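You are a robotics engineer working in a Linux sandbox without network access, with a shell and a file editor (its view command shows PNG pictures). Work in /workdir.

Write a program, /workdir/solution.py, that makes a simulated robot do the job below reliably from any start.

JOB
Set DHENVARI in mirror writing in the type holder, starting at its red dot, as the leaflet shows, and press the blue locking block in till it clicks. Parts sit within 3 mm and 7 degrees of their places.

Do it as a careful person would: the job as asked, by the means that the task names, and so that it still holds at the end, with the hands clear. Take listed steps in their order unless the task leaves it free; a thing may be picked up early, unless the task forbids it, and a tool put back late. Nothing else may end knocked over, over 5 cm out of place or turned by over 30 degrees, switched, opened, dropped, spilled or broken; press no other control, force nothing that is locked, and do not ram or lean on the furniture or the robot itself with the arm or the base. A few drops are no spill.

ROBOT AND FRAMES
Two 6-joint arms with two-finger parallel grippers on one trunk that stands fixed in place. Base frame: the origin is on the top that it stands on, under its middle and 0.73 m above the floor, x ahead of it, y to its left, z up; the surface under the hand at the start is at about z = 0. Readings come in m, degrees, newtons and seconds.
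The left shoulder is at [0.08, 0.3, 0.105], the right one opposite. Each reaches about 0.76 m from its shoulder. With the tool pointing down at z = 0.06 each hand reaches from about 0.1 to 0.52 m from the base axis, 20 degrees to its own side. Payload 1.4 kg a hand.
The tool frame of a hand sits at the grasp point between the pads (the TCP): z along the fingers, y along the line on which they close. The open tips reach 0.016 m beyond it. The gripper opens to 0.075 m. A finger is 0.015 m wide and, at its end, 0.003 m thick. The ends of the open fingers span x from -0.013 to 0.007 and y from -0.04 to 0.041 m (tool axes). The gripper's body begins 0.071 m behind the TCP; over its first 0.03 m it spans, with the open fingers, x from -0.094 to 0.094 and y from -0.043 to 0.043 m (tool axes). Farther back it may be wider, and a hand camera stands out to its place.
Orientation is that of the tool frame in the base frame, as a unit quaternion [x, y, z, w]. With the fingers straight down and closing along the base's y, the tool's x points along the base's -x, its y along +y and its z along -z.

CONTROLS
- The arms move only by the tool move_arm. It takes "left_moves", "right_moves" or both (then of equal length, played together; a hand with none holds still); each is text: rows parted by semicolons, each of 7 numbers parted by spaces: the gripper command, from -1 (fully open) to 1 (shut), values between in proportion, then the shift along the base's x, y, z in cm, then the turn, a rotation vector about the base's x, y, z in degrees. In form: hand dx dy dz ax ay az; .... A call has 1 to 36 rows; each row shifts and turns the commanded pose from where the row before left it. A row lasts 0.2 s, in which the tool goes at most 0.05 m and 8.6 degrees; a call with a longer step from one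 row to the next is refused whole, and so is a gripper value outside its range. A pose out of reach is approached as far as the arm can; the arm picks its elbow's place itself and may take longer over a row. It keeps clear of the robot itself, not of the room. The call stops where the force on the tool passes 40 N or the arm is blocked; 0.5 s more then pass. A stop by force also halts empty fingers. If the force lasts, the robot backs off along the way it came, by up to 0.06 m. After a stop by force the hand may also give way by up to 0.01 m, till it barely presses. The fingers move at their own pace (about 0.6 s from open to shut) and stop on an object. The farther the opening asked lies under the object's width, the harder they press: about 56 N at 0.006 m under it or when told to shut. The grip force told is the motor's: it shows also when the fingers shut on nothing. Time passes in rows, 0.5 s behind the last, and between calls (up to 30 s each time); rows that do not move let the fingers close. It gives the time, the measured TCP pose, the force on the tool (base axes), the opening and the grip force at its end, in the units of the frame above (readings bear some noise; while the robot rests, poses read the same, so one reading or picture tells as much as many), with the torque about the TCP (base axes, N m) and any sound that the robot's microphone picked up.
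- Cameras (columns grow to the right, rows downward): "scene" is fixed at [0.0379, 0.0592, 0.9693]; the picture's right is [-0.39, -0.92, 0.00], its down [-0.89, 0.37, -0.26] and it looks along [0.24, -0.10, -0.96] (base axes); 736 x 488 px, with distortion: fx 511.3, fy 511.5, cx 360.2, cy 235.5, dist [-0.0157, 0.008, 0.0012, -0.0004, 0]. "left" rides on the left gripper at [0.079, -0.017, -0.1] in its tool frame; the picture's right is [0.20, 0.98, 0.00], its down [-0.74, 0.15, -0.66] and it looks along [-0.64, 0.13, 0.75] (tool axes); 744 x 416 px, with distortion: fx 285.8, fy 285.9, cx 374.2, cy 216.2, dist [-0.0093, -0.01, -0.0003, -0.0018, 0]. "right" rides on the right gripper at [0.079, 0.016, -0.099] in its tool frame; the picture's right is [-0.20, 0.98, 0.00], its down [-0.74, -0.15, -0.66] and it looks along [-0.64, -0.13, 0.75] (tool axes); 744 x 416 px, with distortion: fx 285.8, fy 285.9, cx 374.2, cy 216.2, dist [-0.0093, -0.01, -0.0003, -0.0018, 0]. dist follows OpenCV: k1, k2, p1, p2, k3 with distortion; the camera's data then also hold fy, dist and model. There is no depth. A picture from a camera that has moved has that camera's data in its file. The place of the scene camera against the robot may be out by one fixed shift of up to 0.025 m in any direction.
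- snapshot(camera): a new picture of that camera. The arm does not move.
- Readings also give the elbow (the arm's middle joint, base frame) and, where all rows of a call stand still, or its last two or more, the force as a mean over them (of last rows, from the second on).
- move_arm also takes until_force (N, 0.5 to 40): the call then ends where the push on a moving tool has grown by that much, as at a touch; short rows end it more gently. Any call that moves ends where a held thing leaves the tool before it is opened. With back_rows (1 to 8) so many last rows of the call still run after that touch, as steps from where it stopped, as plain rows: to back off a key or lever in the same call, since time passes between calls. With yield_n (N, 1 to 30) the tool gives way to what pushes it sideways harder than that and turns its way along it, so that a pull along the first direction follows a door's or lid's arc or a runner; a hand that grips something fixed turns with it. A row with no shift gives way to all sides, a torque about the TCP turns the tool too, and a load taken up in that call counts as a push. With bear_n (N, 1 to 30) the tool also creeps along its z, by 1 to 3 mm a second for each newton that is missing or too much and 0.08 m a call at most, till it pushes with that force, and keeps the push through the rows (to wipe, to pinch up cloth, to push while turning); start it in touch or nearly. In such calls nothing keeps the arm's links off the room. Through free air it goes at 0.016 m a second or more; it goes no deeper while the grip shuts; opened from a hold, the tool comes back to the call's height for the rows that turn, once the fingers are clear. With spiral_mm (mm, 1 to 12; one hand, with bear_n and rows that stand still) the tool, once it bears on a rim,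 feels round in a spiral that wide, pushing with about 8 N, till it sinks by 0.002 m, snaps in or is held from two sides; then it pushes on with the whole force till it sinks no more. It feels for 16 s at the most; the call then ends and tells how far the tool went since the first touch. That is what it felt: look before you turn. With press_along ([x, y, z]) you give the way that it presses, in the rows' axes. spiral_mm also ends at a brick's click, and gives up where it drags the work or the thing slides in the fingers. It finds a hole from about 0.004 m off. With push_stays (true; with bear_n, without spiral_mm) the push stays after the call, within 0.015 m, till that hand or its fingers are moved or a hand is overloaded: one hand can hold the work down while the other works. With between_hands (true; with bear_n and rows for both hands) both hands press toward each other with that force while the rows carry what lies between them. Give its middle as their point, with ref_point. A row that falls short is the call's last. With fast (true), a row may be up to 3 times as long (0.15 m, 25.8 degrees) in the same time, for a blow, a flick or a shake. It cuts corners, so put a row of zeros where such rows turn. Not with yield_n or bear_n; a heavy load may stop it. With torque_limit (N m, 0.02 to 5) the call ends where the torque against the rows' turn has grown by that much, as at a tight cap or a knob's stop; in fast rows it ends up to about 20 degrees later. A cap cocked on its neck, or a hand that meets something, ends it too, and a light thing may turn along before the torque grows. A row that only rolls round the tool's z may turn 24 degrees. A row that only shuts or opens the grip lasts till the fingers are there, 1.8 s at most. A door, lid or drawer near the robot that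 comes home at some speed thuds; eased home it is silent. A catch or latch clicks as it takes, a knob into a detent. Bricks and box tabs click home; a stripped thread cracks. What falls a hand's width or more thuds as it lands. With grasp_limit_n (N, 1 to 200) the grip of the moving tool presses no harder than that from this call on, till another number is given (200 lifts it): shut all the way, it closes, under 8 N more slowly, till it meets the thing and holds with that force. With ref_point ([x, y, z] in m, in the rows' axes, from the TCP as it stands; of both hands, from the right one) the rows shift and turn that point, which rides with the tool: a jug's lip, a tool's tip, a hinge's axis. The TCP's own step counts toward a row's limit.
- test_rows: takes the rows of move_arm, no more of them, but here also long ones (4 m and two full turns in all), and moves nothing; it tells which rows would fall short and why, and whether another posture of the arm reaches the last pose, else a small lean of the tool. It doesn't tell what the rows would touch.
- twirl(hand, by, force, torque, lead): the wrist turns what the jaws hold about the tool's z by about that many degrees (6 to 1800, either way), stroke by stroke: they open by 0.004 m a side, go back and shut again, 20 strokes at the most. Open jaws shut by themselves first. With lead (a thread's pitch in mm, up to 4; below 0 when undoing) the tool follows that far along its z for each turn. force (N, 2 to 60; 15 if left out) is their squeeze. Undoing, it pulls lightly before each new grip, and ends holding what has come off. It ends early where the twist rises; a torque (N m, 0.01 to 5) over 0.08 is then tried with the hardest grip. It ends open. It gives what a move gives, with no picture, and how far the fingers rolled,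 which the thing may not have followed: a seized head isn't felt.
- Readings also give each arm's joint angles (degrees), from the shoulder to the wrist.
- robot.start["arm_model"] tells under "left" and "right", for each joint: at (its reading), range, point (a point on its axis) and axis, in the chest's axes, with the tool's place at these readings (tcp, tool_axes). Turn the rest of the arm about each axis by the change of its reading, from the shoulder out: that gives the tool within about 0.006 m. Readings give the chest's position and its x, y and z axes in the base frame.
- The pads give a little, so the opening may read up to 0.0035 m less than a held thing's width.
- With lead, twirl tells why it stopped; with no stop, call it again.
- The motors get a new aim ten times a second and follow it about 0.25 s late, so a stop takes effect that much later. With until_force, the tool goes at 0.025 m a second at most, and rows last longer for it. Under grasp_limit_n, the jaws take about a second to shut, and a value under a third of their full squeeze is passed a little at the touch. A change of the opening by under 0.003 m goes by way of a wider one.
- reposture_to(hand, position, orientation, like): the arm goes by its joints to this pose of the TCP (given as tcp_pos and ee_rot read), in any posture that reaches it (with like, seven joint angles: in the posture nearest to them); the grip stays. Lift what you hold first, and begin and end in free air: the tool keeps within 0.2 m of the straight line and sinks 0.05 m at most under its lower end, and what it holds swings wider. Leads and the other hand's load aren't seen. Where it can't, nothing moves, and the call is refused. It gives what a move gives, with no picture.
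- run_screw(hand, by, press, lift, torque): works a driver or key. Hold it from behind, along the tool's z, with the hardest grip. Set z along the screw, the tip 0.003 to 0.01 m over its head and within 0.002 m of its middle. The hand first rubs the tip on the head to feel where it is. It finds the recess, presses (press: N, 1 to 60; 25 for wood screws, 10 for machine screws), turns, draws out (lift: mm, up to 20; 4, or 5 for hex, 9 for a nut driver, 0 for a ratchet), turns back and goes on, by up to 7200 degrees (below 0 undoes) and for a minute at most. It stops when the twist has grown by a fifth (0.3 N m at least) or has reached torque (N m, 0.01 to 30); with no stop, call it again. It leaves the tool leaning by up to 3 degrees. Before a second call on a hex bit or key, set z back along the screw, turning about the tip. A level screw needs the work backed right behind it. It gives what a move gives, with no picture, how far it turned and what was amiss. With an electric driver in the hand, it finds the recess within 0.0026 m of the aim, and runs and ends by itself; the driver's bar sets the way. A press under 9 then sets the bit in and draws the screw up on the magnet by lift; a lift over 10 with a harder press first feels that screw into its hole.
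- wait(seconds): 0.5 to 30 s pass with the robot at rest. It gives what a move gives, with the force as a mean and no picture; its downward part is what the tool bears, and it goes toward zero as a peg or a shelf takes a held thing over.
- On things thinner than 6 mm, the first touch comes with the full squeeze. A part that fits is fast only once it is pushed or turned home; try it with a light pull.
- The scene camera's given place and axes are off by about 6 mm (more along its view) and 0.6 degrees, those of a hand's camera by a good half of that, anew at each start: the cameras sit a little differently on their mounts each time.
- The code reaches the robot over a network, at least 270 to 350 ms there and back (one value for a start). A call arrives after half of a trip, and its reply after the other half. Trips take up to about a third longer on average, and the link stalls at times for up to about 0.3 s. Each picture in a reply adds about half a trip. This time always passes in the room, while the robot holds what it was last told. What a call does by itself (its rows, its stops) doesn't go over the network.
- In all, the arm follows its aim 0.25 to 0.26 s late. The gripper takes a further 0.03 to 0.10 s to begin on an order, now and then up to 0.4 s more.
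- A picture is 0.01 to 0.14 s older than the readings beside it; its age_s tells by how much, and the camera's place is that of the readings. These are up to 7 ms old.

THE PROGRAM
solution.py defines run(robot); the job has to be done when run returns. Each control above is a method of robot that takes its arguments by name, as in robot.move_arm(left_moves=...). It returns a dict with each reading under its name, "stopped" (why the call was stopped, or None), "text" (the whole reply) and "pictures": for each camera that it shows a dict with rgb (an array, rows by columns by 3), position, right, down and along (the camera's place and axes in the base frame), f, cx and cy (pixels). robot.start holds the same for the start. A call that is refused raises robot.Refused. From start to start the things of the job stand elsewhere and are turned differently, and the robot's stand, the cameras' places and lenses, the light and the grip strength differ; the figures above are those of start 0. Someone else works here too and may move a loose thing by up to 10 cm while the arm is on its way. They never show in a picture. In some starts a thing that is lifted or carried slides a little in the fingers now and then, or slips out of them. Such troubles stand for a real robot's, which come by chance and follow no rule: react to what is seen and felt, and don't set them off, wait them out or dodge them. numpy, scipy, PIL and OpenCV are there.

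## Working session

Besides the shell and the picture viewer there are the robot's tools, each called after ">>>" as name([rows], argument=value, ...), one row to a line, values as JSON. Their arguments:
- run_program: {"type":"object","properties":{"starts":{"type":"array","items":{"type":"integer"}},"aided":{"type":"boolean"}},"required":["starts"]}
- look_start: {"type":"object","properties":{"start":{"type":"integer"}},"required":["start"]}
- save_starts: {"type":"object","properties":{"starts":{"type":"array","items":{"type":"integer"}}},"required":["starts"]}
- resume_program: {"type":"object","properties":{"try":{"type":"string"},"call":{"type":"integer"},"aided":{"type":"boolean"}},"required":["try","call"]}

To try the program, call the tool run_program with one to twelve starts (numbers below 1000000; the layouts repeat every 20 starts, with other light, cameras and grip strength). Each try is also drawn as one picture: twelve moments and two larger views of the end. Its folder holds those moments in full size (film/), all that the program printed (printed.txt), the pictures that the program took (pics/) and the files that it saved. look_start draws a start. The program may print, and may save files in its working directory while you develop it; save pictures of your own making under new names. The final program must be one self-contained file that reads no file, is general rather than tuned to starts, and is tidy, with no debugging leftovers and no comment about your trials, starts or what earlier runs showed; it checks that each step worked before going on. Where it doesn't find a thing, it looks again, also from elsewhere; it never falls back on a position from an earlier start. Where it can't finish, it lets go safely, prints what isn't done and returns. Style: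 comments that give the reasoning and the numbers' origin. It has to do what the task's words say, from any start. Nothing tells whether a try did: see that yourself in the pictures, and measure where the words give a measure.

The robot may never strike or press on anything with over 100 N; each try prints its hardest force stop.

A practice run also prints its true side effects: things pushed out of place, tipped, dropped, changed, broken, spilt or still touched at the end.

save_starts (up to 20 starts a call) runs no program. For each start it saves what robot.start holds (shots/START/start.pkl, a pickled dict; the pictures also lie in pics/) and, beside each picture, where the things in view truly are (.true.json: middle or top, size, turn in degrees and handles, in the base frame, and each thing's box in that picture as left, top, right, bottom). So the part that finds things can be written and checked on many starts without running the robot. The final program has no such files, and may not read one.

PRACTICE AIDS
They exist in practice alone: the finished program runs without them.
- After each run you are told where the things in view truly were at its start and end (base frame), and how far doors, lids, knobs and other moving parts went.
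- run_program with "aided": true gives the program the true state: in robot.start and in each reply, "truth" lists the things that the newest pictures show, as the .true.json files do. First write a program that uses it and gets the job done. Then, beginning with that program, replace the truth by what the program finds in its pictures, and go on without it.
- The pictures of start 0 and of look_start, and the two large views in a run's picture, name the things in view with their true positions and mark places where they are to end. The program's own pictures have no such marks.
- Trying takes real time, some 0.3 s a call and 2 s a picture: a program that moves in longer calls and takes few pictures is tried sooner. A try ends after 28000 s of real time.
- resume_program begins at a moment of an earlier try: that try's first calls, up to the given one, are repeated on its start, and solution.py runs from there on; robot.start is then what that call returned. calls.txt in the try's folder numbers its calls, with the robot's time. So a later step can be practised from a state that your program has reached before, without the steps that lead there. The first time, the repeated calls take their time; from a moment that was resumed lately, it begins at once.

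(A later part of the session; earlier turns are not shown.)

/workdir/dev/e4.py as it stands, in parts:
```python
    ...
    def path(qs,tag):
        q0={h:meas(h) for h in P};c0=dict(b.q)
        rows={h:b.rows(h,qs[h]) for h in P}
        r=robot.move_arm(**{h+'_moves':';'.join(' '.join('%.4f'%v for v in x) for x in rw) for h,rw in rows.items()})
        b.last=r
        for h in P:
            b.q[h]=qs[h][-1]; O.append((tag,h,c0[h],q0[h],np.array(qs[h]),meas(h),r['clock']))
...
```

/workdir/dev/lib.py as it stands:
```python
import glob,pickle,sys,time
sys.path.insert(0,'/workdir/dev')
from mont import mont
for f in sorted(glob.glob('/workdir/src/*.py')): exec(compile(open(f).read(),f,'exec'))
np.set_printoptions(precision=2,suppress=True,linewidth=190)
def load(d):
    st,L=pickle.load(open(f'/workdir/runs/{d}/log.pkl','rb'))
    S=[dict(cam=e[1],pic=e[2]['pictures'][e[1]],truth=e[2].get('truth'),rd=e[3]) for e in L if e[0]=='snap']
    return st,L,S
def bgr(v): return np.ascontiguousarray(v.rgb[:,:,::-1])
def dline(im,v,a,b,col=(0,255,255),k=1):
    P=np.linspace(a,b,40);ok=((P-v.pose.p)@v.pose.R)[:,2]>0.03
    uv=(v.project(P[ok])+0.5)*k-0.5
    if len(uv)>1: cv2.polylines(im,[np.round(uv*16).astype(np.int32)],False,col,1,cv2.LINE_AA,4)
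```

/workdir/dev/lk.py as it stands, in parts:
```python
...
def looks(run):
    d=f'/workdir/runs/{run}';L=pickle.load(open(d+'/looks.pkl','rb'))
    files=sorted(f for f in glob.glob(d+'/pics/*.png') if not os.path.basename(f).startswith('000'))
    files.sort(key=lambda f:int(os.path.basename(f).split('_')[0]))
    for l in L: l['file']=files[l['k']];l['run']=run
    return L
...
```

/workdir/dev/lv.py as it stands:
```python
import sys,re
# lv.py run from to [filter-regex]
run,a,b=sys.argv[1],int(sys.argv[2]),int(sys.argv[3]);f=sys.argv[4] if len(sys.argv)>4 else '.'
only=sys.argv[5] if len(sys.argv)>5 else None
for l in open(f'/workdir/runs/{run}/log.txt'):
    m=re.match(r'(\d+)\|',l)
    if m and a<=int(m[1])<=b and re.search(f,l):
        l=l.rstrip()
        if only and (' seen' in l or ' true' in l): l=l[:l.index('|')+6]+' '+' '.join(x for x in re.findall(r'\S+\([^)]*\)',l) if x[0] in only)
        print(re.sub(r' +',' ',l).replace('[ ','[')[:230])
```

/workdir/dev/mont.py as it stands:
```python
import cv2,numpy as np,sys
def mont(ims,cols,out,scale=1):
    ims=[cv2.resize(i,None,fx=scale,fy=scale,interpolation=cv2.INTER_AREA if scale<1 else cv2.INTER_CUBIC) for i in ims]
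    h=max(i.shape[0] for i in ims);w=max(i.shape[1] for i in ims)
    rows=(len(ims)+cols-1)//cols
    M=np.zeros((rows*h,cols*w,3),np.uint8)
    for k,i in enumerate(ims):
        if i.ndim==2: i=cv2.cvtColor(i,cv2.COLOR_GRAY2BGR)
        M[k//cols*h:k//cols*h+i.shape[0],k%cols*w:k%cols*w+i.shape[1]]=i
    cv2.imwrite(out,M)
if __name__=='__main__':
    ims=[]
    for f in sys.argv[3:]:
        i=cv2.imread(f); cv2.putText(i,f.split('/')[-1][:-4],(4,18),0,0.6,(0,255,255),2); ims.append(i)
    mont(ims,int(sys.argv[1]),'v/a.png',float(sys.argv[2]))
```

View /workdir/v/a.png

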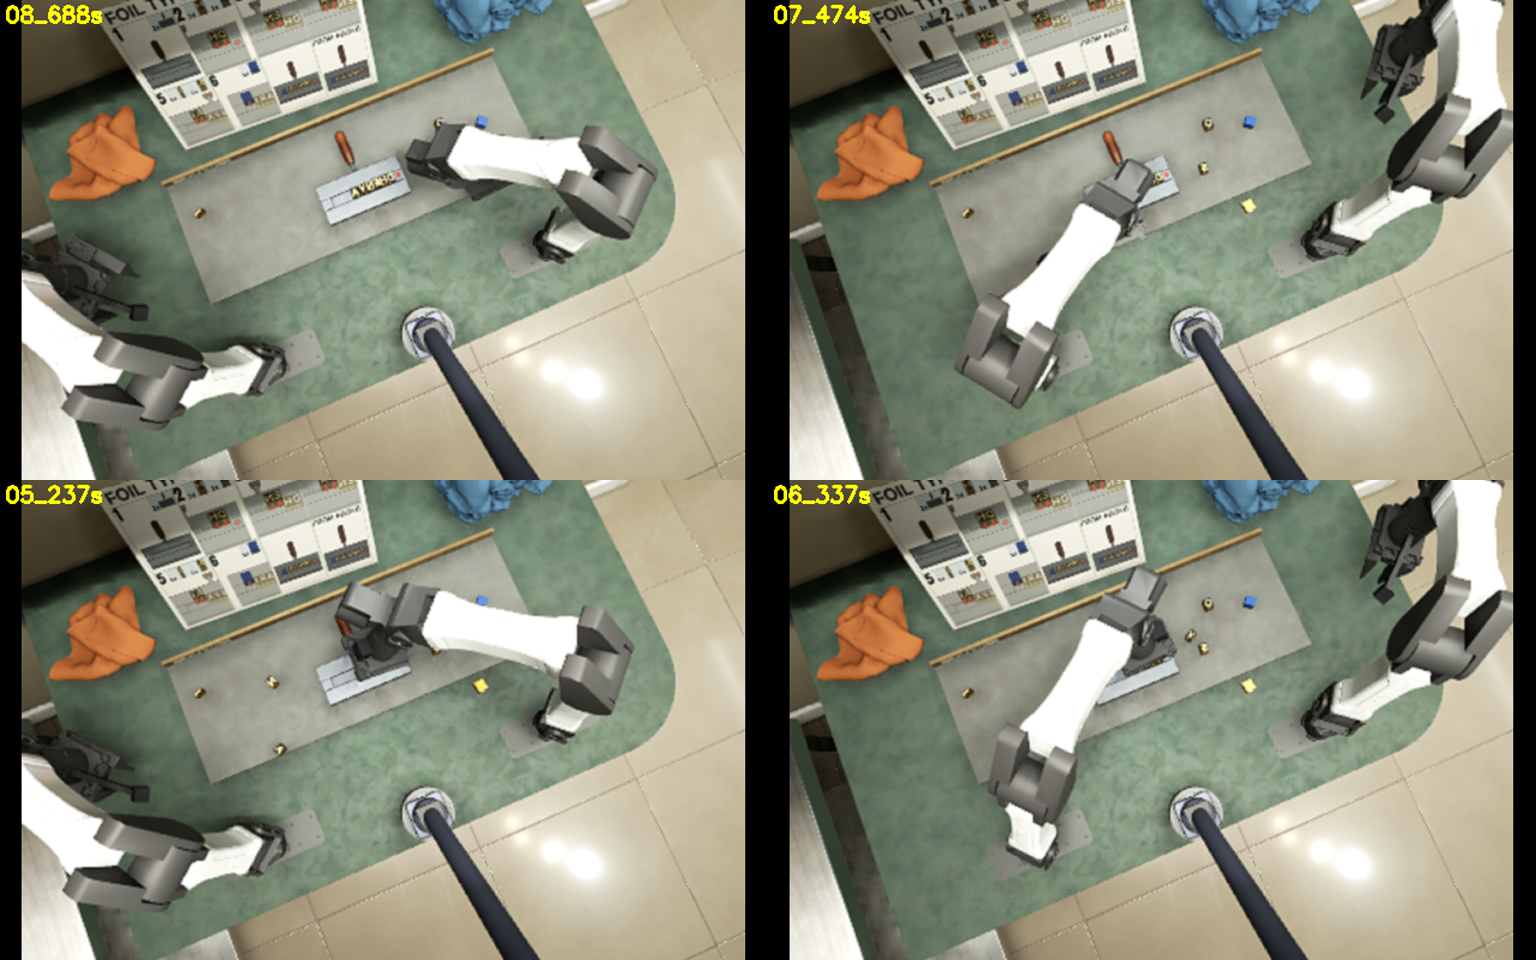

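```bash
cd /workdir; export OMP_NUM_THREADS=1; cat > dev/t17.py <<'E'
from lib import *
st,rec=pickle.load(open('runs/008_start10/rec.pkl','rb'))
org=[np.array([t['centre'][0]-.04,t['centre'][1],0]) for t in st['truth'] if t['name']=='type kit board'][0]
for c in (296,298,301,305,311,385):
    r=rec[c-1][2]
    print(c,[(t['name'][7:8],((np.array(t['centre'])-org)*1e3).round(),t['tilt']) for t in r.get('truth') or [] if 'slug' in t['name'] or 'block' in t['name']])
for c in (300,302,304,306,307,384,390):
    r=rec[c-1][2];print(c,r['right_wrist_force'],r['right_ft_torque'],r['right_joint angles'],r['right_ee_rot'])
E
cd dev; python t17.py 2>&1 | sed 's#runs/#../runs/#' ; cd ..; python dev/t17.py; ls runs/008_start10/pics | sed -n 100,140p | tr '\n' ' '
```

```text
Traceback (most recent call last):
  File "/workdir/dev/t17.py", line 2, in <module>
    st,rec=pickle.load(open('../runs/008_start10/rec.pkl','rb'))
                       ~~~~^^^^^^^^^^^^^^^^^^^^^^^^^^^^^^^^^
FileNotFoundError: [Errno 2] No such file or directory: '../runs/008_start10/rec.pkl'
296 [('d', array([ -0., -57.,  36.]), 0), ('h', array([ -0., -43.,  36.]), 0), ('e', array([  1., -29.,  36.]), 0), ('n', array([ -0., -15.,  36.]), 0), ('v', array([-0.,  1., 36.]), 0), ('a', array([-0., 17., 36.]), 0), ('r', array([ -66., -301.,   22.]), 90), ('i', array([ 84., 314.,  24.]), 0), (' ', array([  37., -276.,   23.]), 0), ('s', array([ -15., -150.,   24.]), 0), ('o', array([  65., -195.,   24.]), 0)]
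298 [('d', array([ -0., -57.,  36.]), 0), ('h', array([ -0., -43.,  36.]), 0), ('e', array([  1., -29.,  36.]), 0), ('n', array([ -0., -15.,  36.]), 0), ('v', array([-0.,  1., 36.]), 0), ('a', array([-0., 17., 36.]), 0), ('r', array([ -66., -301.,   22.]), 90), ('i', array([ 84., 314.,  24.]), 0), (' ', array([  37., -276.,   23.]), 0), ('s', array([ -15., -150.,   24.]), 0), ('o', array([  65., -195.,   24.]), 0)]
301 [('d', array([ -0., -57.,  36.]), 0), ('h', array([ -0., -43.,  36.]), 0), ('e', array([  1., -29.,  36.]), 0), ('n', array([ -0., -15.,  36.]), 0), ('v', array([-0.,  1., 36.]), 0), ('a', array([-0., 17., 36.]), 0), ('r', array([ -66., -301.,   22.]), 90), ('i', array([ 84., 314.,  24.]), 0), (' ', array([  37., -276.,   23.]), 0), ('s', array([ -15., -150.,   24.]), 0), ('o', array([  65., -195.,   24.]), 0)]
305 [('d', array([ -0., -57.,  36.]), 0), ('h', array([ -0., -43.,  36.]), 0), ('e', array([  1., -29.,  36.]), 0), ('n', array([ -0., -15.,  36.]), 0), ('v', array([-0.,  1., 36.]), 0), ('a', array([-0., 17., 36.]), 0), ('r', array([ -66., -301.,   22.]), 90), ('i', array([ 84., 314.,  24.]), 0), (' ', array([  37., -276.,   23.]), 0), ('s', array([ -15., -150.,   24.]), 0), ('o', array([  65., -195.,   24.]), 0)]
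311 [('d', array([ -0., -57.,  36.]), 0), ('h', array([ -0., -43.,  36.]), 0), ('e', array([  1., -29.,  36.]), 0), ('n', array([ -0., -15.,  36.]), 0), ('v', array([-0.,  0., 36.]), 0), ('a', array([-0., 17., 36.]), 0), ('r', array([ -28., -481.,  100.]), 49), ('i', array([ 84., 314.,  24.]), 0), (' ', array([  37., -276.,   23.]), 0), ('s', array([ -15., -150.,   24.]), 0), ('o', array([  65., -195.,   24.]), 0)]
385 [('d', array([ -0., -57.,  36.]), 0), ('h', array([ -0., -43.,  36.]), 0), ('e', array([  1., -29.,  36.]), 0), ('n', array([ -0., -15.,  36.]), 0), ('v', array([-0.,  0., 36.]), 0), ('a', array([-0., 17., 36.]), 0), ('r', array([ -19., -303.,   22.]), 90), ('i', array([ 84., 314.,  24.]), 0), (' ', array([  37., -276.,   23.]), 0), ('o', array([  65., -195.,   24.]), 0), ('s', array([ -15., -150.,   24.]), 0)]
300 [-0.5, 0.5, 5.3] [0.63, 0.13, -0.06] [42.1, 13.2, 0.0, 131.6, 63.8, 119.7, -40.4] [0.665, -0.662, 0.251, 0.235]
302 [1.2, 2.6, 10.2] [1.05, 0.24, -0.18] [42.3, 13.3, 0.0, 131.7, 63.8, 119.9, -40.2] [0.666, -0.661, 0.255, 0.235]
304 [0.6, 1.3, 13.7] [1.5, 0.38, -0.23] [42.3, 13.0, 0.0, 131.9, 63.3, 119.9, -40.6] [0.668, -0.66, 0.254, 0.232]
306 [2.7, 3.1, 16.7] [1.85, 0.55, -0.33] [42.4, 13.0, 0.0, 132.0, 63.2, 120.0, -40.6] [0.668, -0.66, 0.254, 0.231]
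307 [-0.8, 0.3, 0.6] [0.0, 0.05, -0.02] [42.4, 12.8, 0.0, 132.1, 64.1, 119.9, -40.8] [0.669, -0.657, 0.253, 0.238]
384 [-0.5, 2.4, 5.4] [0.4, 0.15, -0.1] [34.9, 19.2, 0.0, 122.8, 63.4, 123.3, -46.5] [-0.657, 0.668, -0.257, -0.238]
390 [3.1, 1.0, 15.4] [1.83, 0.45, -0.42] [35.3, 18.1, 0.0, 124.0, 61.8, 123.6, -46.4] [-0.658, 0.669, -0.262, -0.225]
154_right.png 159_right.json 159_right.png 161_right.json 161_right.png 164_right.json 164_right.png 168_right.json 168_right.png 170_right.json 170_right.png 179_right.json 179_right.png 182_left.json 182_left.png 186_left.json 186_left.png 188_left.json 188_left.png 191_left.json 191_left.png 194_left.json 194_left.png 197_left.json 197_left.png 205_left.json 205_left.png 209_right.json 209_right.png 212_right.json 212_right.png 215_right.json 215_right.png 218_right.json 218_right.png 226_right.json 226_right.png 228_right.json 228_right.png 232_right.json 232_right.png 
```

```bash
cd /workdir; export OMP_NUM_THREADS=1; cat > dev/t17.py <<'E'
from lib import *
for run,h,calls in (('008_start0','left',(133,134,136,138,140,141)),('008_start4','left',(153,154,156,158,160,161)),('008_start8','left',(282,284,286,288))):
    st,rec=pickle.load(open(f'runs/{run}/rec.pkl','rb'))
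    for c in calls:
        r=rec[c-1][2];R=Rotation.from_quat(r[h+'_ee_rot']).as_matrix();F=np.array(r[h+'_wrist_force']);T=np.array(r[h+'_ft_torque'])
        print(run,c,F,T,'lever',(np.cross(F,T)/(F@F)*1e3).round(),'tool x',R[:,0],'y',R[:,1])
E
python dev/t17.py;  python dev/lv.py 008_start0 120 142 'seen|true|exam|read' 'E?'; python dev/lv.py 008_start4 150 162 'seen|true' 'E'
```

```text
008_start0 133 [-1.8  1.9 -1.3] [-0.06 -0.01  0.01] lever [ 1. 11. 15.] tool x [-0.66  0.58 -0.47] y [ 0.66  0.75 -0.01]
008_start0 134 [-2.3  1.5  4.9] [ 0.19 -0.06  0.01] lever [10. 30. -5.] tool x [-0.66  0.58 -0.49] y [ 0.67  0.75 -0.01]
008_start0 136 [-3.7  4.6  9.9] [ 0.21 -0.14  0.07] lever [13. 18. -3.] tool x [-0.65  0.58 -0.49] y [ 0.67  0.75 -0.01]
008_start0 138 [-4.7  5.3 14.6] [ 0.29 -0.21  0.11] lever [14. 18. -2.] tool x [-0.65  0.58 -0.5 ] y [ 0.67  0.74 -0.01]
008_start0 140 [-7.   5.4 18.9] [ 0.44 -0.34  0.21] lever [17. 22.  0.] tool x [-0.65  0.57 -0.5 ] y [ 0.67  0.74 -0.01]
008_start0 141 [-3.8  1.  13.4] [0.3  0.   0.05] lever [ 0. 22. -2.] tool x [-0.65  0.57 -0.51] y [ 0.67  0.75 -0.01]
008_start4 153 [ 5.2 -4.6  2.1] [0.11 0.01 0.01] lever [-1.  3. 11.] tool x [-0.87 -0.1  -0.48] y [-0.07  0.99 -0.08]
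008_start4 154 [-0.2  0.6  1.6] [-0.04 -0.04 -0.04] lever [ 14. -24.  11.] tool x [-0.87 -0.1  -0.48] y [-0.07  0.99 -0.09]
008_start4 156 [-7.   6.   0.2] [-0.08 -0.06  0.01] lever [ 1.  1. 11.] tool x [-0.87 -0.1  -0.49] y [-0.07  0.99 -0.09]
008_start4 158 [-5.8  4.9  3.6] [-0.05 -0.1   0.  ] lever [ 5. -3. 12.] tool x [-0.87 -0.1  -0.49] y [-0.07  0.99 -0.09]
008_start4 160 [-5.9  4.7  3.4] [-0.08 -0.12 -0.02] lever [ 5. -6. 16.] tool x [-0.87 -0.1  -0.49] y [-0.07  0.99 -0.1 ]
008_start4 161 [-4.7  3.6  4.6] [ 0.01 -0.04 -0.01] lever [ 3. -0.  3.] tool x [-0.87 -0.11 -0.49] y [-0.06  0.99 -0.11]
008_start8 282 [-2.4  4.6 -1.9] [-0.02  0.03 -0.02] lever [-1. -0.  1.] tool x [-0.89  0.23 -0.41] y [0.23 0.97 0.03]
008_start8 284 [-3.9  7.6 -1.6] [-0.06 -0.05  0.02] lever [1. 2. 9.] tool x [-0.88  0.22 -0.41] y [0.23 0.97 0.03]
008_start8 286 [ 0.8 -2.5  0.1] [ 0.03  0.05 -0.03] lever [10.  4. 17.] tool x [-0.89  0.22 -0.41] y [0.23 0.97 0.04]
008_start8 288 [ 0.5 -2.9  1.5] [-0.01  0.   -0.02] lever [ 5. -0. -3.] tool x [-0.88  0.22 -0.41] y [0.23 0.97 0.03]
120| seen 
120| true E(-109 58 10|145 t90)
123| seen ?(-106.8 60.5 10.0|145 [0.6 0.8 0. ]|0.00 0.57)
123| true E(-109 58 10|145 t90)
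126| seen ?(-108.8 58.4 10.0|141 [0.6 0.8 0. ]|0.00 0.61)
126| true E(-109 58 10|145 t90)
129| seen ?(-108.8 58.9 10.0|143 [0.6 0.8 0. ]|0.00 0.63)
129| true E(-109 58 10|145 t90)
129| examined ? [-108.8 58.9 10. ] (array([0., 0., 0.]), array([-108.5, 58.9, 10. ]), array([0., 1., 0.]), [np.float64(0.45), np.float64(0.6), np.float64(0.62)])
129| read E [-0.6 -0.8 -0. ] [0. -1. -0.] [np.float64(0.88), np.float64(0.0), np.float64(0.0)]
132| seen E(-107.7 57.1 10.0|140 [-0.6 -0.8 -0. ]|0.00 0.57)
132| true E(-109 58 10|145 t90)
135| seen E(-108.8 56.9 10.0|133 [-0.7 -0.7 -0. ]|0.00 0.52)
135| true E(-109 58 10|145 t90)
137| seen E(-108.8 56.9 10.0|133 [-0.7 -0.7 -0. ]|0.00 0.50)
137| true E(-109 58 10|145 t90)
139| seen E(-108.8 57.0 10.0|133 [-0.7 -0.7 -0. ]|0.00 0.51)
139| true E(-109 58 10|145 t90)
150| seen 
150| true 
152| seen E(154.7 -133.4 24.0|-176 up|0.96 0.51)
152| true E(155 -136 24|-176 t0)
155| seen E(155.2 -134.7 24.0|-177 up|0.93 0.45)
155| true E(155 -136 24|-176 t0)
157| seen E(155.2 -133.5 24.0|-179 up|0.94 0.44)
157| true E(155 -136 24|-176 t0)
159| seen E(155.1 -133.7 24.0|-178 up|0.95 0.44)
159| true E(155 -136 24|-176 t0)
```

```bash
cd /workdir; python dev/lv.py 008_start10 241 248 'play|seen|true|locate' '?R' | cut -c1-150; ls runs/008_start10/pics/24[2-9]*png;  python dev/lv.py 008_start9 340 400 'foot|EXTRA|held|play' | grep -A30 -m1 'foot block' | cut -c1-150; cat dev/grab.py
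```

```text
241| locate left 0.8 [0.4 -0.1 -1.6 0.3 -0.1 -0.1]
241| seen ?(-115.2 -205.7 7.0|6 [1. 0.1 0. ]|0.00 0.65)
241| true R(-118 -206 7|-79 t90)
242| play left 3 t 504.7 tcp [-138. -151.3 87.3] off [0.2 0.5 5.1 -1. -0.2 0.4] F [-1.0, 8.3, -3.0] op 0.0747
243| locate left 0.81 [-0.4 -0.2 -0.3 -0.1 -0. -0.1]
243| seen ?(-114.8 -205.9 7.0|6 [1. 0.1 0. ]|0.00 0.69)
243| true R(-118 -206 7|-79 t90)
244| play left 16 t 509.8 tcp [-111.8 -154.5 87.5] off [0.2 1. 5.4 -0.1 -0.5 0. ] F [-2.7, 5.3, -1.2] op 0.0747
245| locate left 0.84 [-0.5 -0.1 0.3 -0.1 0.1 -0.2]
245| seen ?(-116.9 -206.5 7.0|11 [1. 0.2 0. ]|0.00 0.74)
245| true R(-118 -206 7|-79 t90)
246| play left 22 t 515.9 tcp [-26.7 465. 115.3] off [4. -1.2 0.7 -0.3 -0.2 -0.9] F [-0.2, -1.0, -1.4] op 0.0747
247| play right 17 t 520.3 tcp [-98.8 -219.1 85.6] off [0.6 -0.8 3.4 -0.4 -0.1 -0.7] F [2.3, -0.2, 1.7] op 0.075
248| locate right 0.71 [0.1 -0.2 0. 0.2 -0.1 -0.1]
248| seen ?(-116.5 -204.9 7.0|9 [1. 0.2 0. ]|0.00 0.65)
248| true R(-118 -206 7|-79 t90)
runs/008_start10/pics/246_right.png
runs/008_start10/pics/249_left.png
342| foot block [-2.5 5.4 14.6] [1.4 6.2 0.2]
343| play left 6 t 717.2 tcp [1.5 54. 67.2] off [0.7 5.1 1.4 0.2 -0.1 -0.4] F [-3.8, 5.6, -1.8] op 0.019
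343| foot block [-1.3 -2.8 13.4] [0.2 5.9 -0.4]
344| play left 5 t 719.1 tcp [1.4 53.7 62.4] off [0.6 2.7 6.6 0.2 -0.1 -0.3] F [0.9, 1.3, 1.7] op 0.019
344| foot block [-1.4 -3.1 8.6] [0.2 5.9 -0.3]
345| play left 6 t 721.1 tcp [4.4 55.4 54.6] off [-8.4 4.5 2.8 1.2 0.9 -0.1] F [-5.6, 4.2, -0.8] op 0.019
345| foot block [1.1 -0.9 0.8] [1.2 6.9 -0. ]
346| play left 6 t 723.2 tcp [-0.1 54.9 53.7] off [0.3 3.9 7.8 0.8 0.4 -0.1] F [5.9, -4.6, 5.4] op 0.019
346| foot block [0. -1.7 -0.2] [0.8 0.4 -0.1]
347| play left 4 t 725. tcp [-0. 56.6 53.1] off [0.3 -0.4 15.2 -0.3 -0.6 0. ] F [3.5, -1.9, 8.6] op 0.019
347| foot block [0.6 -0.5 -0.8] [-0.2 -0.6 0. ]
348| play left 4 t 726.7 tcp [-0. 57. 52.6] off [0.3 0. 23.7 -0.5 -0.9 0. ] F [2.7, -3.5, 13.0] op 0.019
348| foot block [0.8 -0.2 -1.3] [-0.5 -0.9 0. ]
349| play left 4 t 728.3 tcp [-0.5 56.8 52.2] off [-0.1 -0.1 33.2 -1.1 -1.4 0. ] F [2.2, -2.0, 17.2] op 0.019
349| foot block [0.6 -0.7 -1.7] [-1.1 -1.4 0. ]
350| EXTRA {'heard': 'snap'}
350| play left 4 t 730. tcp [-0.9 56.8 50.8] off [-0.5 -0.2 46.9 -1.3 -1.5 0. ] F [0.9, -1.1, 25.0] op 0.019
350| foot block [0.2 -0.8 -3. ] [-1.3 -1.5 0. ]
351| EXTRA {'heard': 'pop'}
351| play left 10 t 733. tcp [0.7 56.8 54. ] off [1. 0.3 0. 0.3 -0.2 0. ] F [0.0, -0.7, -0.8] op 0.019
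351| foot block [1.1 -0.5 0. ] [-0.7 -0.2 0. ]
352| play left 1 t 734.4 tcp [0.5 56.5 53.9] off [0.8 0. -0.1 0.2 -0.1 -0.2] F [1.7, -1.2, 0.4] op 0.0325
353| play left 4 t 736. tcp [-0.7 57.3 76.6] off [-0.4 0.8 -5.5 0.6 0.1 -0.1] F [0.3, 0.3, -2.0] op 0.0325
355| play left 13 t 740.5 tcp [-44.5 464.9 115.3] off [3.1 -0.5 0.1 0.3 -0.4 -0.6] F [6.2, 4.8, 2.2] op 0.0325
import sys,pickle;sys.path.insert(0,'/workdir/dev')
from replay import *
# collects every located view of some runs (uses each run's own code)
out=[]
for run in sys.argv[2:]:
    def patch(G):
        old=G['Bench'].locate
        def loc(self,arm,view,cov,hanging_free=True):
            m=old(self,arm,view,cov,hanging_free)
            t=G['_R'].last.get('truth');org=G['_S']['org'];tp=arm.pose()
            pic=dict(G['_R'].last['pictures'][arm.hand]);pic.pop('rgb')
            out.append(dict(run=run,file=G['_R'].file,call=G['_R'].i,pic=pic,p=view.pose.p.copy(),R=view.pose.R.copy(),free=np.packbits(view.free>0.5),truth=t,org=org,tool=(tp.p,tp.R),held=arm.held and (arm.held.kind.name,arm.held.pose.p,arm.held.pose.R),opening=arm.opening,matched=m,hand=arm.hand))
            return m
        G['Bench'].locate=loc
    replay(run,patch=patch)
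pickle.dump(out,open(sys.argv[1],'wb'));print(len(out))
```

```bash
cd /workdir; grep -n -E "^ *(15[0-9]|16[0-3]) " runs/008_start4/calls.txt | cut -c1-80 | head -20; ls runs/008_start4/pics/1[4-6]*png | tr '\n' ' '
```

```text
150:150 312.0 s snapshot
151:151 318.5 s move_arm
152:152 318.8 s snapshot
153:153 322.6 s move_arm
154:154 326.0 s move_arm
155:155 326.4 s snapshot
156:156 329.5 s move_arm
157:157 329.9 s snapshot
158:158 333.1 s move_arm
159:159 333.4 s snapshot
160:160 336.7 s move_arm
161:161 338.0 s move_arm
162:162 341.3 s move_arm
163:163 341.7 s snapshot
runs/008_start4/pics/142_right.png runs/008_start4/pics/144_right.png runs/008_start4/pics/146_right.png runs/008_start4/pics/150_right.png runs/008_start4/pics/152_right.png runs/008_start4/pics/161_right.png runs/008_start4/pics/165_left.png runs/008_start4/pics/168_left.png 
```

```bash
cd /workdir; cat > dev/pc.py <<'E'
import sys,glob,os,cv2,numpy as np
sys.path.insert(0,'/workdir/dev')
from mont import mont
# pc.py cols scale x0 y0 x1 y1 run:call ...
c,s=int(sys.argv[1]),float(sys.argv[2]);x0,y0,x1,y1=map(int,sys.argv[3:7]);ims=[]
for a in sys.argv[7:]:
    run,calls=a.split(':');d='/workdir/runs/'+run
    snaps=[int(l.split()[0]) for l in open(d+'/calls.txt') if 'snapshot' in l]
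    files=sorted((f for f in glob.glob(d+'/pics/*.png') if not os.path.basename(f).startswith('000')),key=lambda f:int(os.path.basename(f).split('_')[0]))
    for call in calls.split(','):
        i=cv2.imread(files[snaps.index(int(call))])[y0:y1,x0:x1];i=(255*(i/255.)**0.7).astype(np.uint8)
        i=cv2.resize(i,None,fx=s,fy=s,interpolation=cv2.INTER_CUBIC);cv2.putText(i,run[4:]+' '+call,(4,18),0,0.6,(0,255,255),2);ims.append(i)
mont(ims,c,'/workdir/v/a.png',1)
E
ls runs/008_start4/pics/*png | wc -l; grep -c snapshot runs/008_start4/calls.txt; python dev/pc.py 2 3 260 110 500 270 008_start4:152,155,159,163
```

```text
118
115
```

View /workdir/v/a.png

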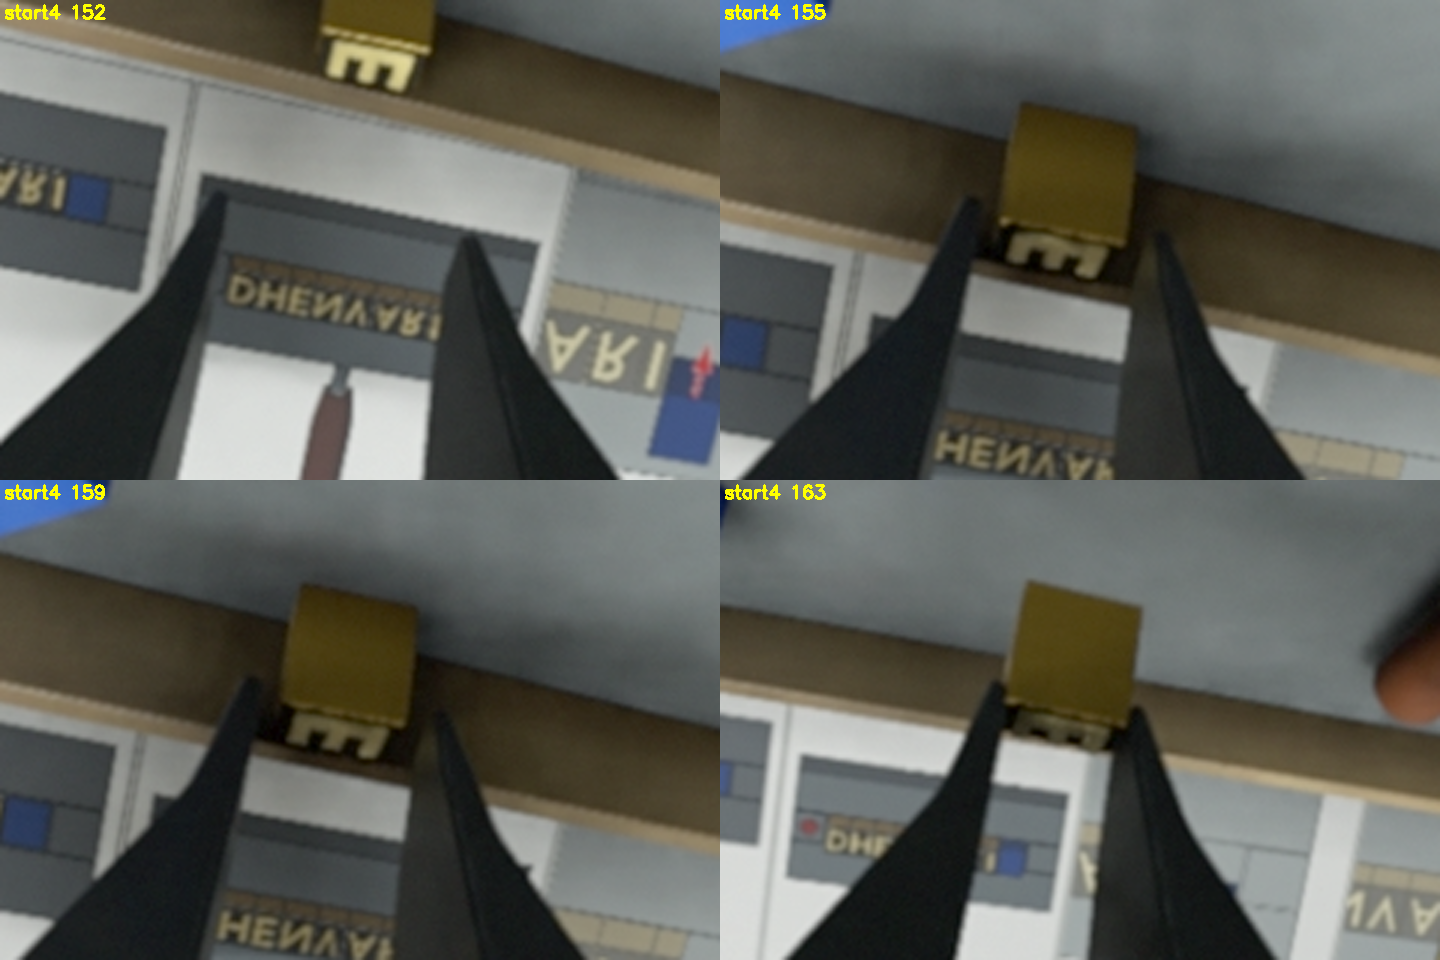

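```bash
cd /workdir; export OMP_NUM_THREADS=1; cat > dev/t17.py <<'E'
from lib import *
st,rec=pickle.load(open(f'runs/008_start4/rec.pkl','rb'))
for c in (151,153,154,156,158,160,161):
    r=rec[c-1][2];print(c,r['left_tcp_pos'],r['left_joint angles'],r['left_wrist_force'],r['left_ft_torque'],{k:v for k,v in r.items() if k not in st and k not in ('truth','taken')})
n=0
for s in range(12):
    st,rec=pickle.load(open(f'runs/008_start{s}/rec.pkl','rb'))
    print(s,[(i+1) for i,(a,b,r) in enumerate(rec) if any('joints allow' in k for k in r)])
E
python dev/t17.py; python dev/lv.py 008_start4 150 163 'locate|play' | cut -c1-130
```

```text
151 [0.441, -0.0412, 0.0965] [44.0, 41.1, 0.0, 56.4, 59.3, 107.2, 44.8] [-5.6, 5.4, -1.8] [0.02, 0.01, -0.03] {"left joints allow a turn about the tool's z of": [170.0, -70.0]}
153 [0.4481, -0.0385, 0.0676] [43.5, 41.6, 0.0, 62.3, 52.8, 107.9, 45.1] [5.2, -4.6, 2.1] [0.11, 0.01, 0.01] {"left joints allow a turn about the tool's z of": [170.0, -70.0]}
154 [0.4465, -0.0404, 0.0532] [43.7, 41.1, 0.0, 66.5, 48.6, 107.7, 45.3] [-0.2, 0.6, 1.6] [-0.04, -0.04, -0.04] {"left joints allow a turn about the tool's z of": [170.0, -70.0]}
156 [0.4469, -0.0395, 0.0525] [43.7, 41.0, 0.0, 66.8, 48.3, 107.9, 45.2] [-7.0, 6.0, 0.2] [-0.08, -0.06, 0.01] {"left joints allow a turn about the tool's z of": [170.0, -70.0]}
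158 [0.4473, -0.039, 0.052] [43.6, 40.9, 0.0, 67.2, 47.8, 107.8, 44.9] [-5.8, 4.9, 3.6] [-0.05, -0.1, 0.0] {"left joints allow a turn about the tool's z of": [170.0, -70.0]}
160 [0.4471, -0.039, 0.0515] [43.5, 40.3, 0.0, 68.4, 46.7, 107.7, 44.9] [-5.9, 4.7, 3.4] [-0.08, -0.12, -0.02] {"left joints allow a turn about the tool's z of": [170.0, -70.0]}
161 [0.4483, -0.0407, 0.0522] [43.5, 40.3, 0.0, 68.4, 46.3, 107.4, 44.9] [-4.7, 3.6, 4.6] [0.01, -0.04, -0.01] {'left_mean force': [-4.09, 2.69, 4.19], 'right_mean force': [0.91, -0.35, -0.31], "left joints allow a turn about the tool's z of": [170.0, -70.0]}
0 [1, 3, 4, 6, 8, 10, 12, 14, 15, 17, 19, 21, 23, 25, 27, 29, 31, 32, 34, 36, 38, 39, 41, 43, 45, 46, 48, 50, 51, 53, 55, 57, 58, 60, 62, 63, 65, 66, 68, 69, 71, 73, 74, 75, 76, 77, 78, 79, 81, 82, 84, 85, 87, 89, 90, 92, 94, 95, 96, 97, 98, 99, 100, 102, 103, 105, 106, 108, 109, 111, 113, 114, 115, 116, 117, 118, 119, 121, 122, 124, 125, 127, 128, 130, 131, 133, 134, 136, 138, 140, 141, 142, 144, 145, 146, 148, 150, 151, 153, 155, 156, 158, 159, 160, 162, 164, 166, 167, 169, 171, 173, 174, 176, 177, 179, 180, 181, 183, 184, 186, 187, 189, 190, 192, 194, 195, 196, 197, 198, 199, 200, 202, 203, 205, 206, 208, 210, 211, 213, 215, 216, 217, 218, 219, 220, 221, 223, 224, 226, 227, 229, 230, 232, 234, 235, 236, 237, 238, 239, 240, 242, 244, 245, 247, 248, 250, 252, 253, 254, 255, 256, 257, 258, 260, 261, 263, 264, 266, 267, 269, 270, 271, 273, 275, 276, 278, 280, 281, 283, 285, 286, 287, 288, 289, 290, 291, 293, 295, 296, 298, 299, 301, 303, 304, 305, 306, 307, 308, 309, 311, 313, 315, 317, 319, 320, 322, 323, 325, 327, 328, 329, 330, 331, 332, 333, 334, 335, 336, 337, 339, 341, 343, 345, 347, 349, 350, 352, 354, 356, 357, 359, 360, 362, 364, 366, 368, 369, 371, 372, 374, 376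, 378, 380, 381, 383, 384, 386, 388, 390, 391, 393, 394, 396, 398, 400, 401, 403, 404, 406, 408]
1 [1, 3, 4, 6, 8, 10, 12, 14, 15, 17, 19, 21, 23, 25, 27, 29, 31, 32, 34, 36, 38, 39, 41, 43, 45, 47, 49, 50, 52, 54, 56, 57, 59, 61, 63, 64, 66, 68, 69, 71, 73, 74, 75, 76, 77, 78, 79, 81, 82, 84, 85, 87, 88, 90, 92, 93, 94, 95, 96, 97, 98, 100, 101, 103, 104, 106, 107, 109, 111, 112, 113, 114, 115, 116, 117, 119, 120, 122, 123, 125, 126, 128, 130, 131, 132, 133, 134, 135, 136, 138, 139, 141, 142, 144, 145, 147, 149, 150, 151, 152, 153, 154, 155, 157, 159, 161, 162, 164, 165, 167, 168, 170, 171, 173, 174, 175, 177, 178, 180, 181, 183, 184, 186, 187, 188, 190, 191, 193, 194, 196, 197, 199, 201, 202, 203, 204, 205, 206, 207, 209, 210, 212, 213, 215, 216, 218, 220, 221, 222, 223, 224, 225, 226, 228, 230, 231, 233, 234, 236, 238, 239, 240, 241, 242, 243, 244, 246, 247, 249, 250, 252, 253, 255, 257, 258, 259, 260, 261, 262, 263, 265, 266, 268, 269, 271, 273, 275, 276, 278, 279, 280, 282, 283, 285, 286, 288, 289, 291, 293, 294, 295, 296, 297, 298, 299, 301, 303, 304, 306, 307, 309, 311, 312, 313, 314, 315, 316, 317, 319, 320, 322, 323, 325, 326, 328, 330, 332, 334, 336, 338, 339, 341, 342, 344, 346, 347, 348, 349, 350, 351, 352, 353, 354, 355, 356, 358]
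2 [1, 3, 4, 6, 8, 10, 12, 14, 15, 17, 19, 21, 23, 25, 27, 29, 31, 33, 35, 37, 38, 40, 42, 43, 45, 47, 49, 51, 53, 54, 56, 58, 60, 61, 63, 65, 67, 69, 71, 73, 75]
3 [1, 3, 4, 6, 8, 10, 12, 14, 15, 17, 19, 21, 23, 25, 27, 29, 31, 32, 34, 36, 38, 40, 41, 43, 45, 47, 49, 51, 52, 54, 56, 57, 59, 61, 63, 64, 66, 67, 69, 71, 72, 74, 75, 77, 78, 80, 82, 83, 84, 85, 86, 87, 88, 90, 92, 93, 95, 96, 98, 100, 102, 103, 105, 106, 108, 110, 112, 113, 115, 116, 118, 120, 122, 124, 126, 128, 130, 131, 133, 135, 137, 138, 140, 142, 143, 145, 146, 148, 150, 152, 154, 156, 158, 159, 161, 163, 165, 167, 169, 171, 173, 174, 176, 178, 180, 182, 183, 185, 187, 189, 190, 192, 194]
4 [1, 3, 4, 6, 8, 10, 12, 14, 15, 17, 19, 21, 23, 25, 27, 29, 31, 33, 35, 36, 38, 40, 41, 43, 45, 47, 49, 51, 53, 54, 56, 58, 59, 61, 63, 64, 66, 67, 69, 70, 71, 73, 75, 76, 78, 79, 81, 83, 84, 85, 86, 87, 88, 89, 91, 93, 94, 96, 97, 99, 101, 102, 103, 104, 105, 106, 107, 109, 110, 112, 113, 115, 117, 119, 120, 122, 124, 125, 126, 127, 128, 129, 130, 132, 133, 135, 136, 138, 139, 141, 143, 144, 145, 146, 147, 148, 149, 151, 153, 154, 156, 158, 160, 161, 162, 164, 165, 166, 168, 169, 171, 172, 174, 175, 177, 179, 180, 181, 182, 183, 184, 185, 187, 188, 190, 192, 194, 196, 197, 199, 200, 202, 204, 205, 206, 207, 208, 209, 210, 212, 213, 215, 216, 218, 219, 221, 222, 223, 225, 226, 228, 229, 231, 232, 234, 236, 237, 238, 239, 240, 241, 242, 244, 246, 247, 249, 251, 252, 254, 256, 257, 258, 259, 260, 261, 262, 264, 265, 267, 268, 270, 271, 273, 275, 276, 277, 278, 279, 280, 281, 283, 284, 286, 287, 289, 290, 292, 294, 295, 296, 297, 298, 299, 300, 302, 304, 305, 307, 309, 311, 312, 314, 316, 318, 319, 321, 322, 323, 325, 327, 328, 330, 331, 333, 334, 335, 337, 338, 340, 341, 343, 344, 346, 348, 349, 350, 351, 352, 353, 354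, 355, 356, 357, 358, 360]
5 [1, 3, 4, 6, 8, 10, 12, 14, 15, 17, 19, 21, 23, 25, 27, 29, 31, 33, 35, 37, 38, 40, 41, 43, 45, 47, 49, 51, 53, 54, 56, 58, 59, 61, 63, 64, 66, 67, 69, 71, 72, 73, 74, 75, 76, 77, 79, 81, 82, 84, 85, 87, 89, 90, 91, 92, 93, 94, 95, 97, 99, 100, 102, 103, 105, 107, 108, 109, 110, 111, 112, 113, 115, 117, 118, 120, 121, 123, 125, 126, 127, 128, 129, 130, 131, 133, 135, 136, 138, 139, 141, 143, 144, 145, 146, 147, 148, 149, 151, 153, 154, 156, 157, 159, 161, 162, 163, 164, 165, 166, 167, 169, 171, 172, 174, 175, 177, 179, 180, 181, 182, 183, 184, 185, 187, 189, 190, 192, 193, 195, 197, 198, 199, 200, 201, 202, 203, 205, 206, 208, 209, 211, 212, 214, 216, 217, 219, 220, 222, 223, 224, 226, 227, 229, 230, 232, 234, 235, 237, 239, 240, 241, 242, 243, 244, 245, 246, 247, 248, 250, 251, 252, 254, 256, 257, 259, 260, 262, 264, 265, 266, 267, 268, 269, 270, 271, 272, 274, 275, 276, 278, 280, 281, 283, 285, 286, 288, 290, 291, 292, 293, 294, 295, 296, 297, 298, 299, 300, 302, 304, 306, 308, 310, 311, 313, 315, 316, 318, 320, 321, 322, 323, 324, 325, 326, 327, 328, 329, 331, 332, 333, 335, 337, 338, 340, 342, 343, 345, 347, 348, 349, 350, 351, 352, 353, 354, 355, 356, 358, 359, 360, 362, 364, 366, 367, 369, 370, 372, 374, 375, 376, 377, 378, 379, 380, 381, 382, 383, 385, 386, 387, 389, 391]
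6 [1, 3, 4, 6, 8, 10, 12, 14, 15, 17, 19, 21, 23, 25, 27, 29, 31, 32, 34, 36, 38, 39, 41, 43, 45, 47, 48, 50, 52, 53, 55, 57, 58, 60, 62, 64, 65, 67, 69, 70, 72, 73, 75, 76, 77, 79, 80, 82, 83, 85, 86, 88, 90, 91, 92, 93, 94, 95, 96, 98, 100, 102, 103, 105, 107, 108, 110, 112, 113, 115, 116, 118, 120, 122, 123, 124, 126, 127, 128, 130, 132, 133, 135, 137, 138, 140, 141, 142, 144, 146, 147, 149, 150, 152, 153, 155, 157, 158, 160, 161, 162, 164, 165, 167, 168, 170, 171, 173, 175, 176, 177, 178, 179, 180, 181, 183, 185, 186, 188, 189, 191, 193, 194, 195, 196, 197, 198, 199, 201, 202, 204, 205, 207, 208, 210, 212, 213, 214, 215, 216, 217, 218, 220, 221, 223, 224, 226, 227, 229, 231, 232, 233, 234, 235, 236, 237, 239, 241, 242, 244, 245, 247, 249, 250, 251, 252, 253, 254, 255, 257, 258, 260, 261, 263, 265, 266, 268, 269, 270, 272, 274, 275, 277, 279, 280, 282, 283, 284, 286, 287, 289, 290, 292, 294, 295, 297, 299, 300, 301, 302, 303, 304, 305, 307, 309, 310, 312, 313, 315, 317, 318, 319, 320, 321, 322, 323, 325, 326, 328, 330, 332, 334, 335, 337, 338, 340, 342, 343, 344, 345, 346, 347, 348, 349, 350, 351, 352, 354, 355, 357, 358, 360, 361, 363, 365, 366, 367, 368, 369, 370, 371, 372, 373, 374, 375, 377]
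7 [1, 3, 4, 6, 8, 10, 12, 14, 15, 17, 19, 21, 23, 25, 27, 29, 31, 33, 35, 36, 38, 40, 42, 43, 45, 47, 49, 51, 53, 55, 57, 58, 60, 61, 63, 65, 66, 68, 69, 71, 73, 74, 75, 76, 77, 78, 79, 81, 83, 84, 86, 87, 89, 91, 92, 93, 94, 95, 96, 97, 99, 101, 102, 104, 105, 107, 109, 110, 111, 112, 113, 114, 115, 117, 119, 120, 122, 123, 125, 127, 128, 129, 130, 131, 132, 133, 135, 136, 138, 139, 141, 143, 144, 146, 148, 149, 150, 151, 152, 153, 154, 156, 158, 159, 161, 162, 164, 165, 166, 168, 170, 171, 173, 174, 176, 178, 179, 180, 181, 182, 183, 184, 186, 187, 189, 190, 192, 194, 195, 197, 199, 200, 201, 202, 203, 204, 205, 207, 209, 210, 212, 213, 215, 217, 218, 219, 220, 221, 222, 223, 225, 226, 228, 229, 231, 232, 234, 235, 236, 238, 239, 241, 242, 244, 246, 247, 249, 251, 252, 253, 254, 255, 256, 257, 259, 261, 262, 264, 265, 267, 269, 270, 271, 272, 273, 274, 275, 277, 279, 281, 283, 284, 286]
8 [1, 3, 4, 6, 8, 10, 12, 14, 15, 17, 19, 21, 23, 25, 27, 29, 31, 33, 35, 37, 38, 40, 42, 43, 45, 47, 49, 51, 53, 55, 57, 58, 60, 61, 63, 65, 67, 68, 70, 71, 73, 75, 76, 77, 78, 79, 80, 81, 83, 85, 86, 88, 90, 91, 93, 95, 96, 97, 98, 99, 100, 101, 103, 105, 106, 108, 110, 111, 113, 115, 116, 117, 118, 119, 120, 121, 123, 125, 126, 128, 129, 131, 133, 134, 135, 136, 137, 138, 139, 141, 143, 144, 146, 148, 149, 151, 153, 154, 155, 156, 157, 158, 159, 161, 163, 164, 166, 168, 169, 171, 173, 174, 175, 176, 177, 178, 179, 181, 182, 184, 185, 187, 188, 190, 192, 193, 194, 195, 196, 197, 198, 200, 201, 203, 204, 206, 207, 209, 211, 212, 213, 214, 215, 216, 217, 219, 220, 222, 223, 225, 227, 228, 230, 231, 232, 234, 235, 237, 238, 240, 241, 243, 245, 246, 247, 248, 249, 250, 251, 253, 255, 256, 258, 259, 261, 263, 264, 265, 266, 267, 268, 269, 271, 272, 274, 276, 277, 279, 281, 282, 284, 286, 288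, 289, 290, 292, 294, 295, 296, 297, 298, 299, 300, 301, 302, 303, 304, 306]
9 [1, 3, 4, 6, 8, 10, 12, 14, 15, 17, 19, 21, 23, 25, 27, 29, 31, 32, 34, 36, 38, 39, 41, 43, 45, 46, 48, 50, 52, 53, 55, 57, 59, 61, 62, 64, 65, 67, 69, 70, 72, 73, 75, 77, 78, 79, 80, 81, 82, 83, 85, 86, 88, 89, 91, 93, 94, 96, 98, 99, 100, 101, 102, 103, 104, 106, 107, 109, 110, 112, 113, 115, 117, 118, 119, 120, 121, 122, 123, 125, 127, 128, 130, 131, 133, 135, 136, 137, 138, 139, 140, 141, 143, 145, 146, 148, 149, 151, 153, 154, 155, 156, 157, 158, 159, 161, 162, 164, 165, 167, 169, 170, 172, 173, 174, 176, 178, 179, 181, 183, 184, 186, 187, 188, 190, 192, 193, 195, 196, 198, 200, 201, 202, 203, 204, 205, 206, 208, 209, 211, 212, 214, 215, 217, 219, 220, 221, 222, 223, 224, 225, 227, 229, 230, 232, 233, 234, 235, 237, 238, 240, 241, 243, 245, 246, 248, 250, 251, 252, 253, 254, 255, 256, 258, 260, 261, 263, 265, 266, 268, 270, 271, 272, 273, 274, 275, 276, 278, 279, 281, 282, 284, 286, 287, 289, 291, 292, 293, 294, 295, 296, 297, 299, 300, 302, 304, 306, 308, 309, 311, 313, 315, 316, 318, 320, 321, 322, 323, 324, 325, 326, 327, 328, 329, 330, 332, 333, 335, 336, 338, 339, 341, 343, 344, 345, 346, 347, 348, 349, 350, 351, 352, 353, 355]
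10 [1, 3, 4, 6, 8, 10, 12, 14, 15, 17, 19, 21, 23, 25, 27, 29, 31, 32, 34, 36, 38, 39, 41, 43, 45, 47, 48, 50, 51, 53, 55, 57, 58, 60, 62, 64, 65, 67, 69, 70, 72, 74, 75, 77, 78, 79, 81, 82, 84, 85, 87, 88, 90, 92, 93, 94, 95, 96, 97, 98, 100, 102, 103, 105, 106, 108, 110, 111, 112, 113, 114, 115, 116, 118, 120, 121, 123, 124, 126, 127, 128, 130, 132, 133, 135, 136, 138, 140, 141, 142, 143, 144, 145, 146, 148, 149, 151, 152, 154, 156, 157, 159, 160, 162, 164, 165, 166, 167, 168, 169, 170, 172, 173, 175, 176, 178, 179, 181, 183, 184, 185, 186, 187, 188, 189, 191, 193, 194, 196, 197, 199, 201, 202, 203, 204, 205, 206, 207, 209, 210, 212, 213, 215, 216, 218, 219, 220, 222, 224, 225, 227, 228, 230, 232, 233, 234, 235, 236, 237, 238, 240, 242, 244, 246, 247, 249, 251, 252, 254, 255, 257, 258, 259, 261, 263, 264, 266, 267, 269, 270, 271, 273, 275, 277, 279, 280, 282, 283, 285, 286, 288, 290, 291, 293, 294, 295, 297, 299, 300, 302, 304, 306, 307, 308, 309, 310, 312, 313, 315, 317, 319, 321, 323, 325, 326, 328, 330, 332, 333, 335, 337, 339, 340, 342, 344, 346, 348, 349, 351, 353, 355, 357, 359, 361, 363, 364, 366, 367, 369, 370, 371, 373, 375, 377, 379, 381, 383, 384, 386, 388, 390, 391, 392, 394, 395, 396, 398, 399, 401, 402, 404, 405, 407, 409, 410, 411, 412, 413, 414, 415, 417, 419, 420, 422, 424, 426, 427, 429, 431, 432, 433, 434, 435, 436, 437, 439, 440, 442, 444, 446, 448, 449, 451, 452, 454, 456, 457, 458, 459, 460, 461, 462, 463, 464, 465, 466, 468]
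11 [1, 3, 4, 6, 8, 10, 12, 14, 15, 17, 19, 21, 23, 25, 27, 29, 31, 32, 34, 36, 38, 40, 41, 43, 45, 47, 48, 50, 51, 53, 55, 56, 58, 60, 61, 63, 64, 66, 67, 69, 70, 72, 74, 75, 76, 77, 78, 79, 80, 82, 83, 85, 86, 88, 89, 91, 93, 94, 95, 96, 97, 98, 99, 101, 102, 104, 105, 107, 108, 110, 112, 113, 114, 115, 116, 117, 118, 120, 122, 123, 125, 126, 128, 130, 131, 132, 133, 134, 135, 136, 138, 140, 141, 143, 144, 146, 147, 148, 150, 152, 153, 155, 156, 158, 160, 161, 162, 163, 164, 165, 166, 168, 169, 171, 172, 174, 175, 177, 178, 179, 181, 183, 184, 186, 187, 189, 191, 192, 193, 194, 195, 196, 197, 199, 200, 202, 203, 205, 207, 209, 210, 212, 214, 215, 216, 217, 218, 219, 220, 222, 224, 225, 227, 228, 230]
150| locate left 0.74 [-0.3 0.2 -0.4 -0. 0. 0.2]
151| play left 14 t 318.5 tcp [142.1 -136.3 89.2] off [-3.4 -0.5 7.6 -0.4 -0.4 -0.8] F [-5.6, 5.4, -1.8] op 0.0371
152| locate left 0.85 [-1.7 0.5 3.6 -0.1 0.5 -0.1]
153| play left 11 t 322.6 tcp [146.4 -134. 63.2] off [1.1 -0. 1.6 -0.2 -0.4 0. ] F [5.2, -4.6, 2.1] op 0.0271
154| play left 12 t 326. tcp [144.6 -135.6 48.7] off [-0.6 -1.6 7.1 -0.7 -0.7 -0.1] F [-0.2, 0.6, 1.6] op 0.027
155| locate left 0.83 [-1.5 0.1 2.5 -0.2 0.4 0. ]
156| play left 9 t 329.5 tcp [145.1 -134.8 47.6] off [-1.2 -1. 11.8 -0.6 -0.9 -0.1] F [-7.0, 6.0, 0.2] op 0.027
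157| locate left 0.84 [-1.9 0.1 3.1 -0.2 0.4 -0. ]
158| play left 9 t 333.1 tcp [145.1 -134.3 47.7] off [-1.7 -1.3 16.4 -0.7 -0.9 -0.2] F [-5.8, 4.9, 3.6] op 0.0268
159| locate left 0.84 [-2.3 0.1 3.4 -0.2 0.4 -0.1]
160| play left 9 t 336.7 tcp [144.5 -134.3 47.3] off [-2.5 -1.7 20.8 -1.2 -1.2 -0.3] F [-5.9, 4.7, 3.4] op 0.0268
161| play left 1 t 338. tcp [145.7 -136. 47.9] off [-1.3 -3.5 21.3 -1.6 -1.3 -0.4] F [-4.7, 3.6, 4.6] op 0.0189
162| play left 12 t 341.3 tcp [59.3 -98.6 97.2] off [-0.4 1.3 -4.4 0.4 0.8 0. ] F [3.7, -4.4, 1.2] op 0.0189
163| locate left 0.74 [0.8 -0.5 -1.1 -0.2 -0.3 -0. ]
```

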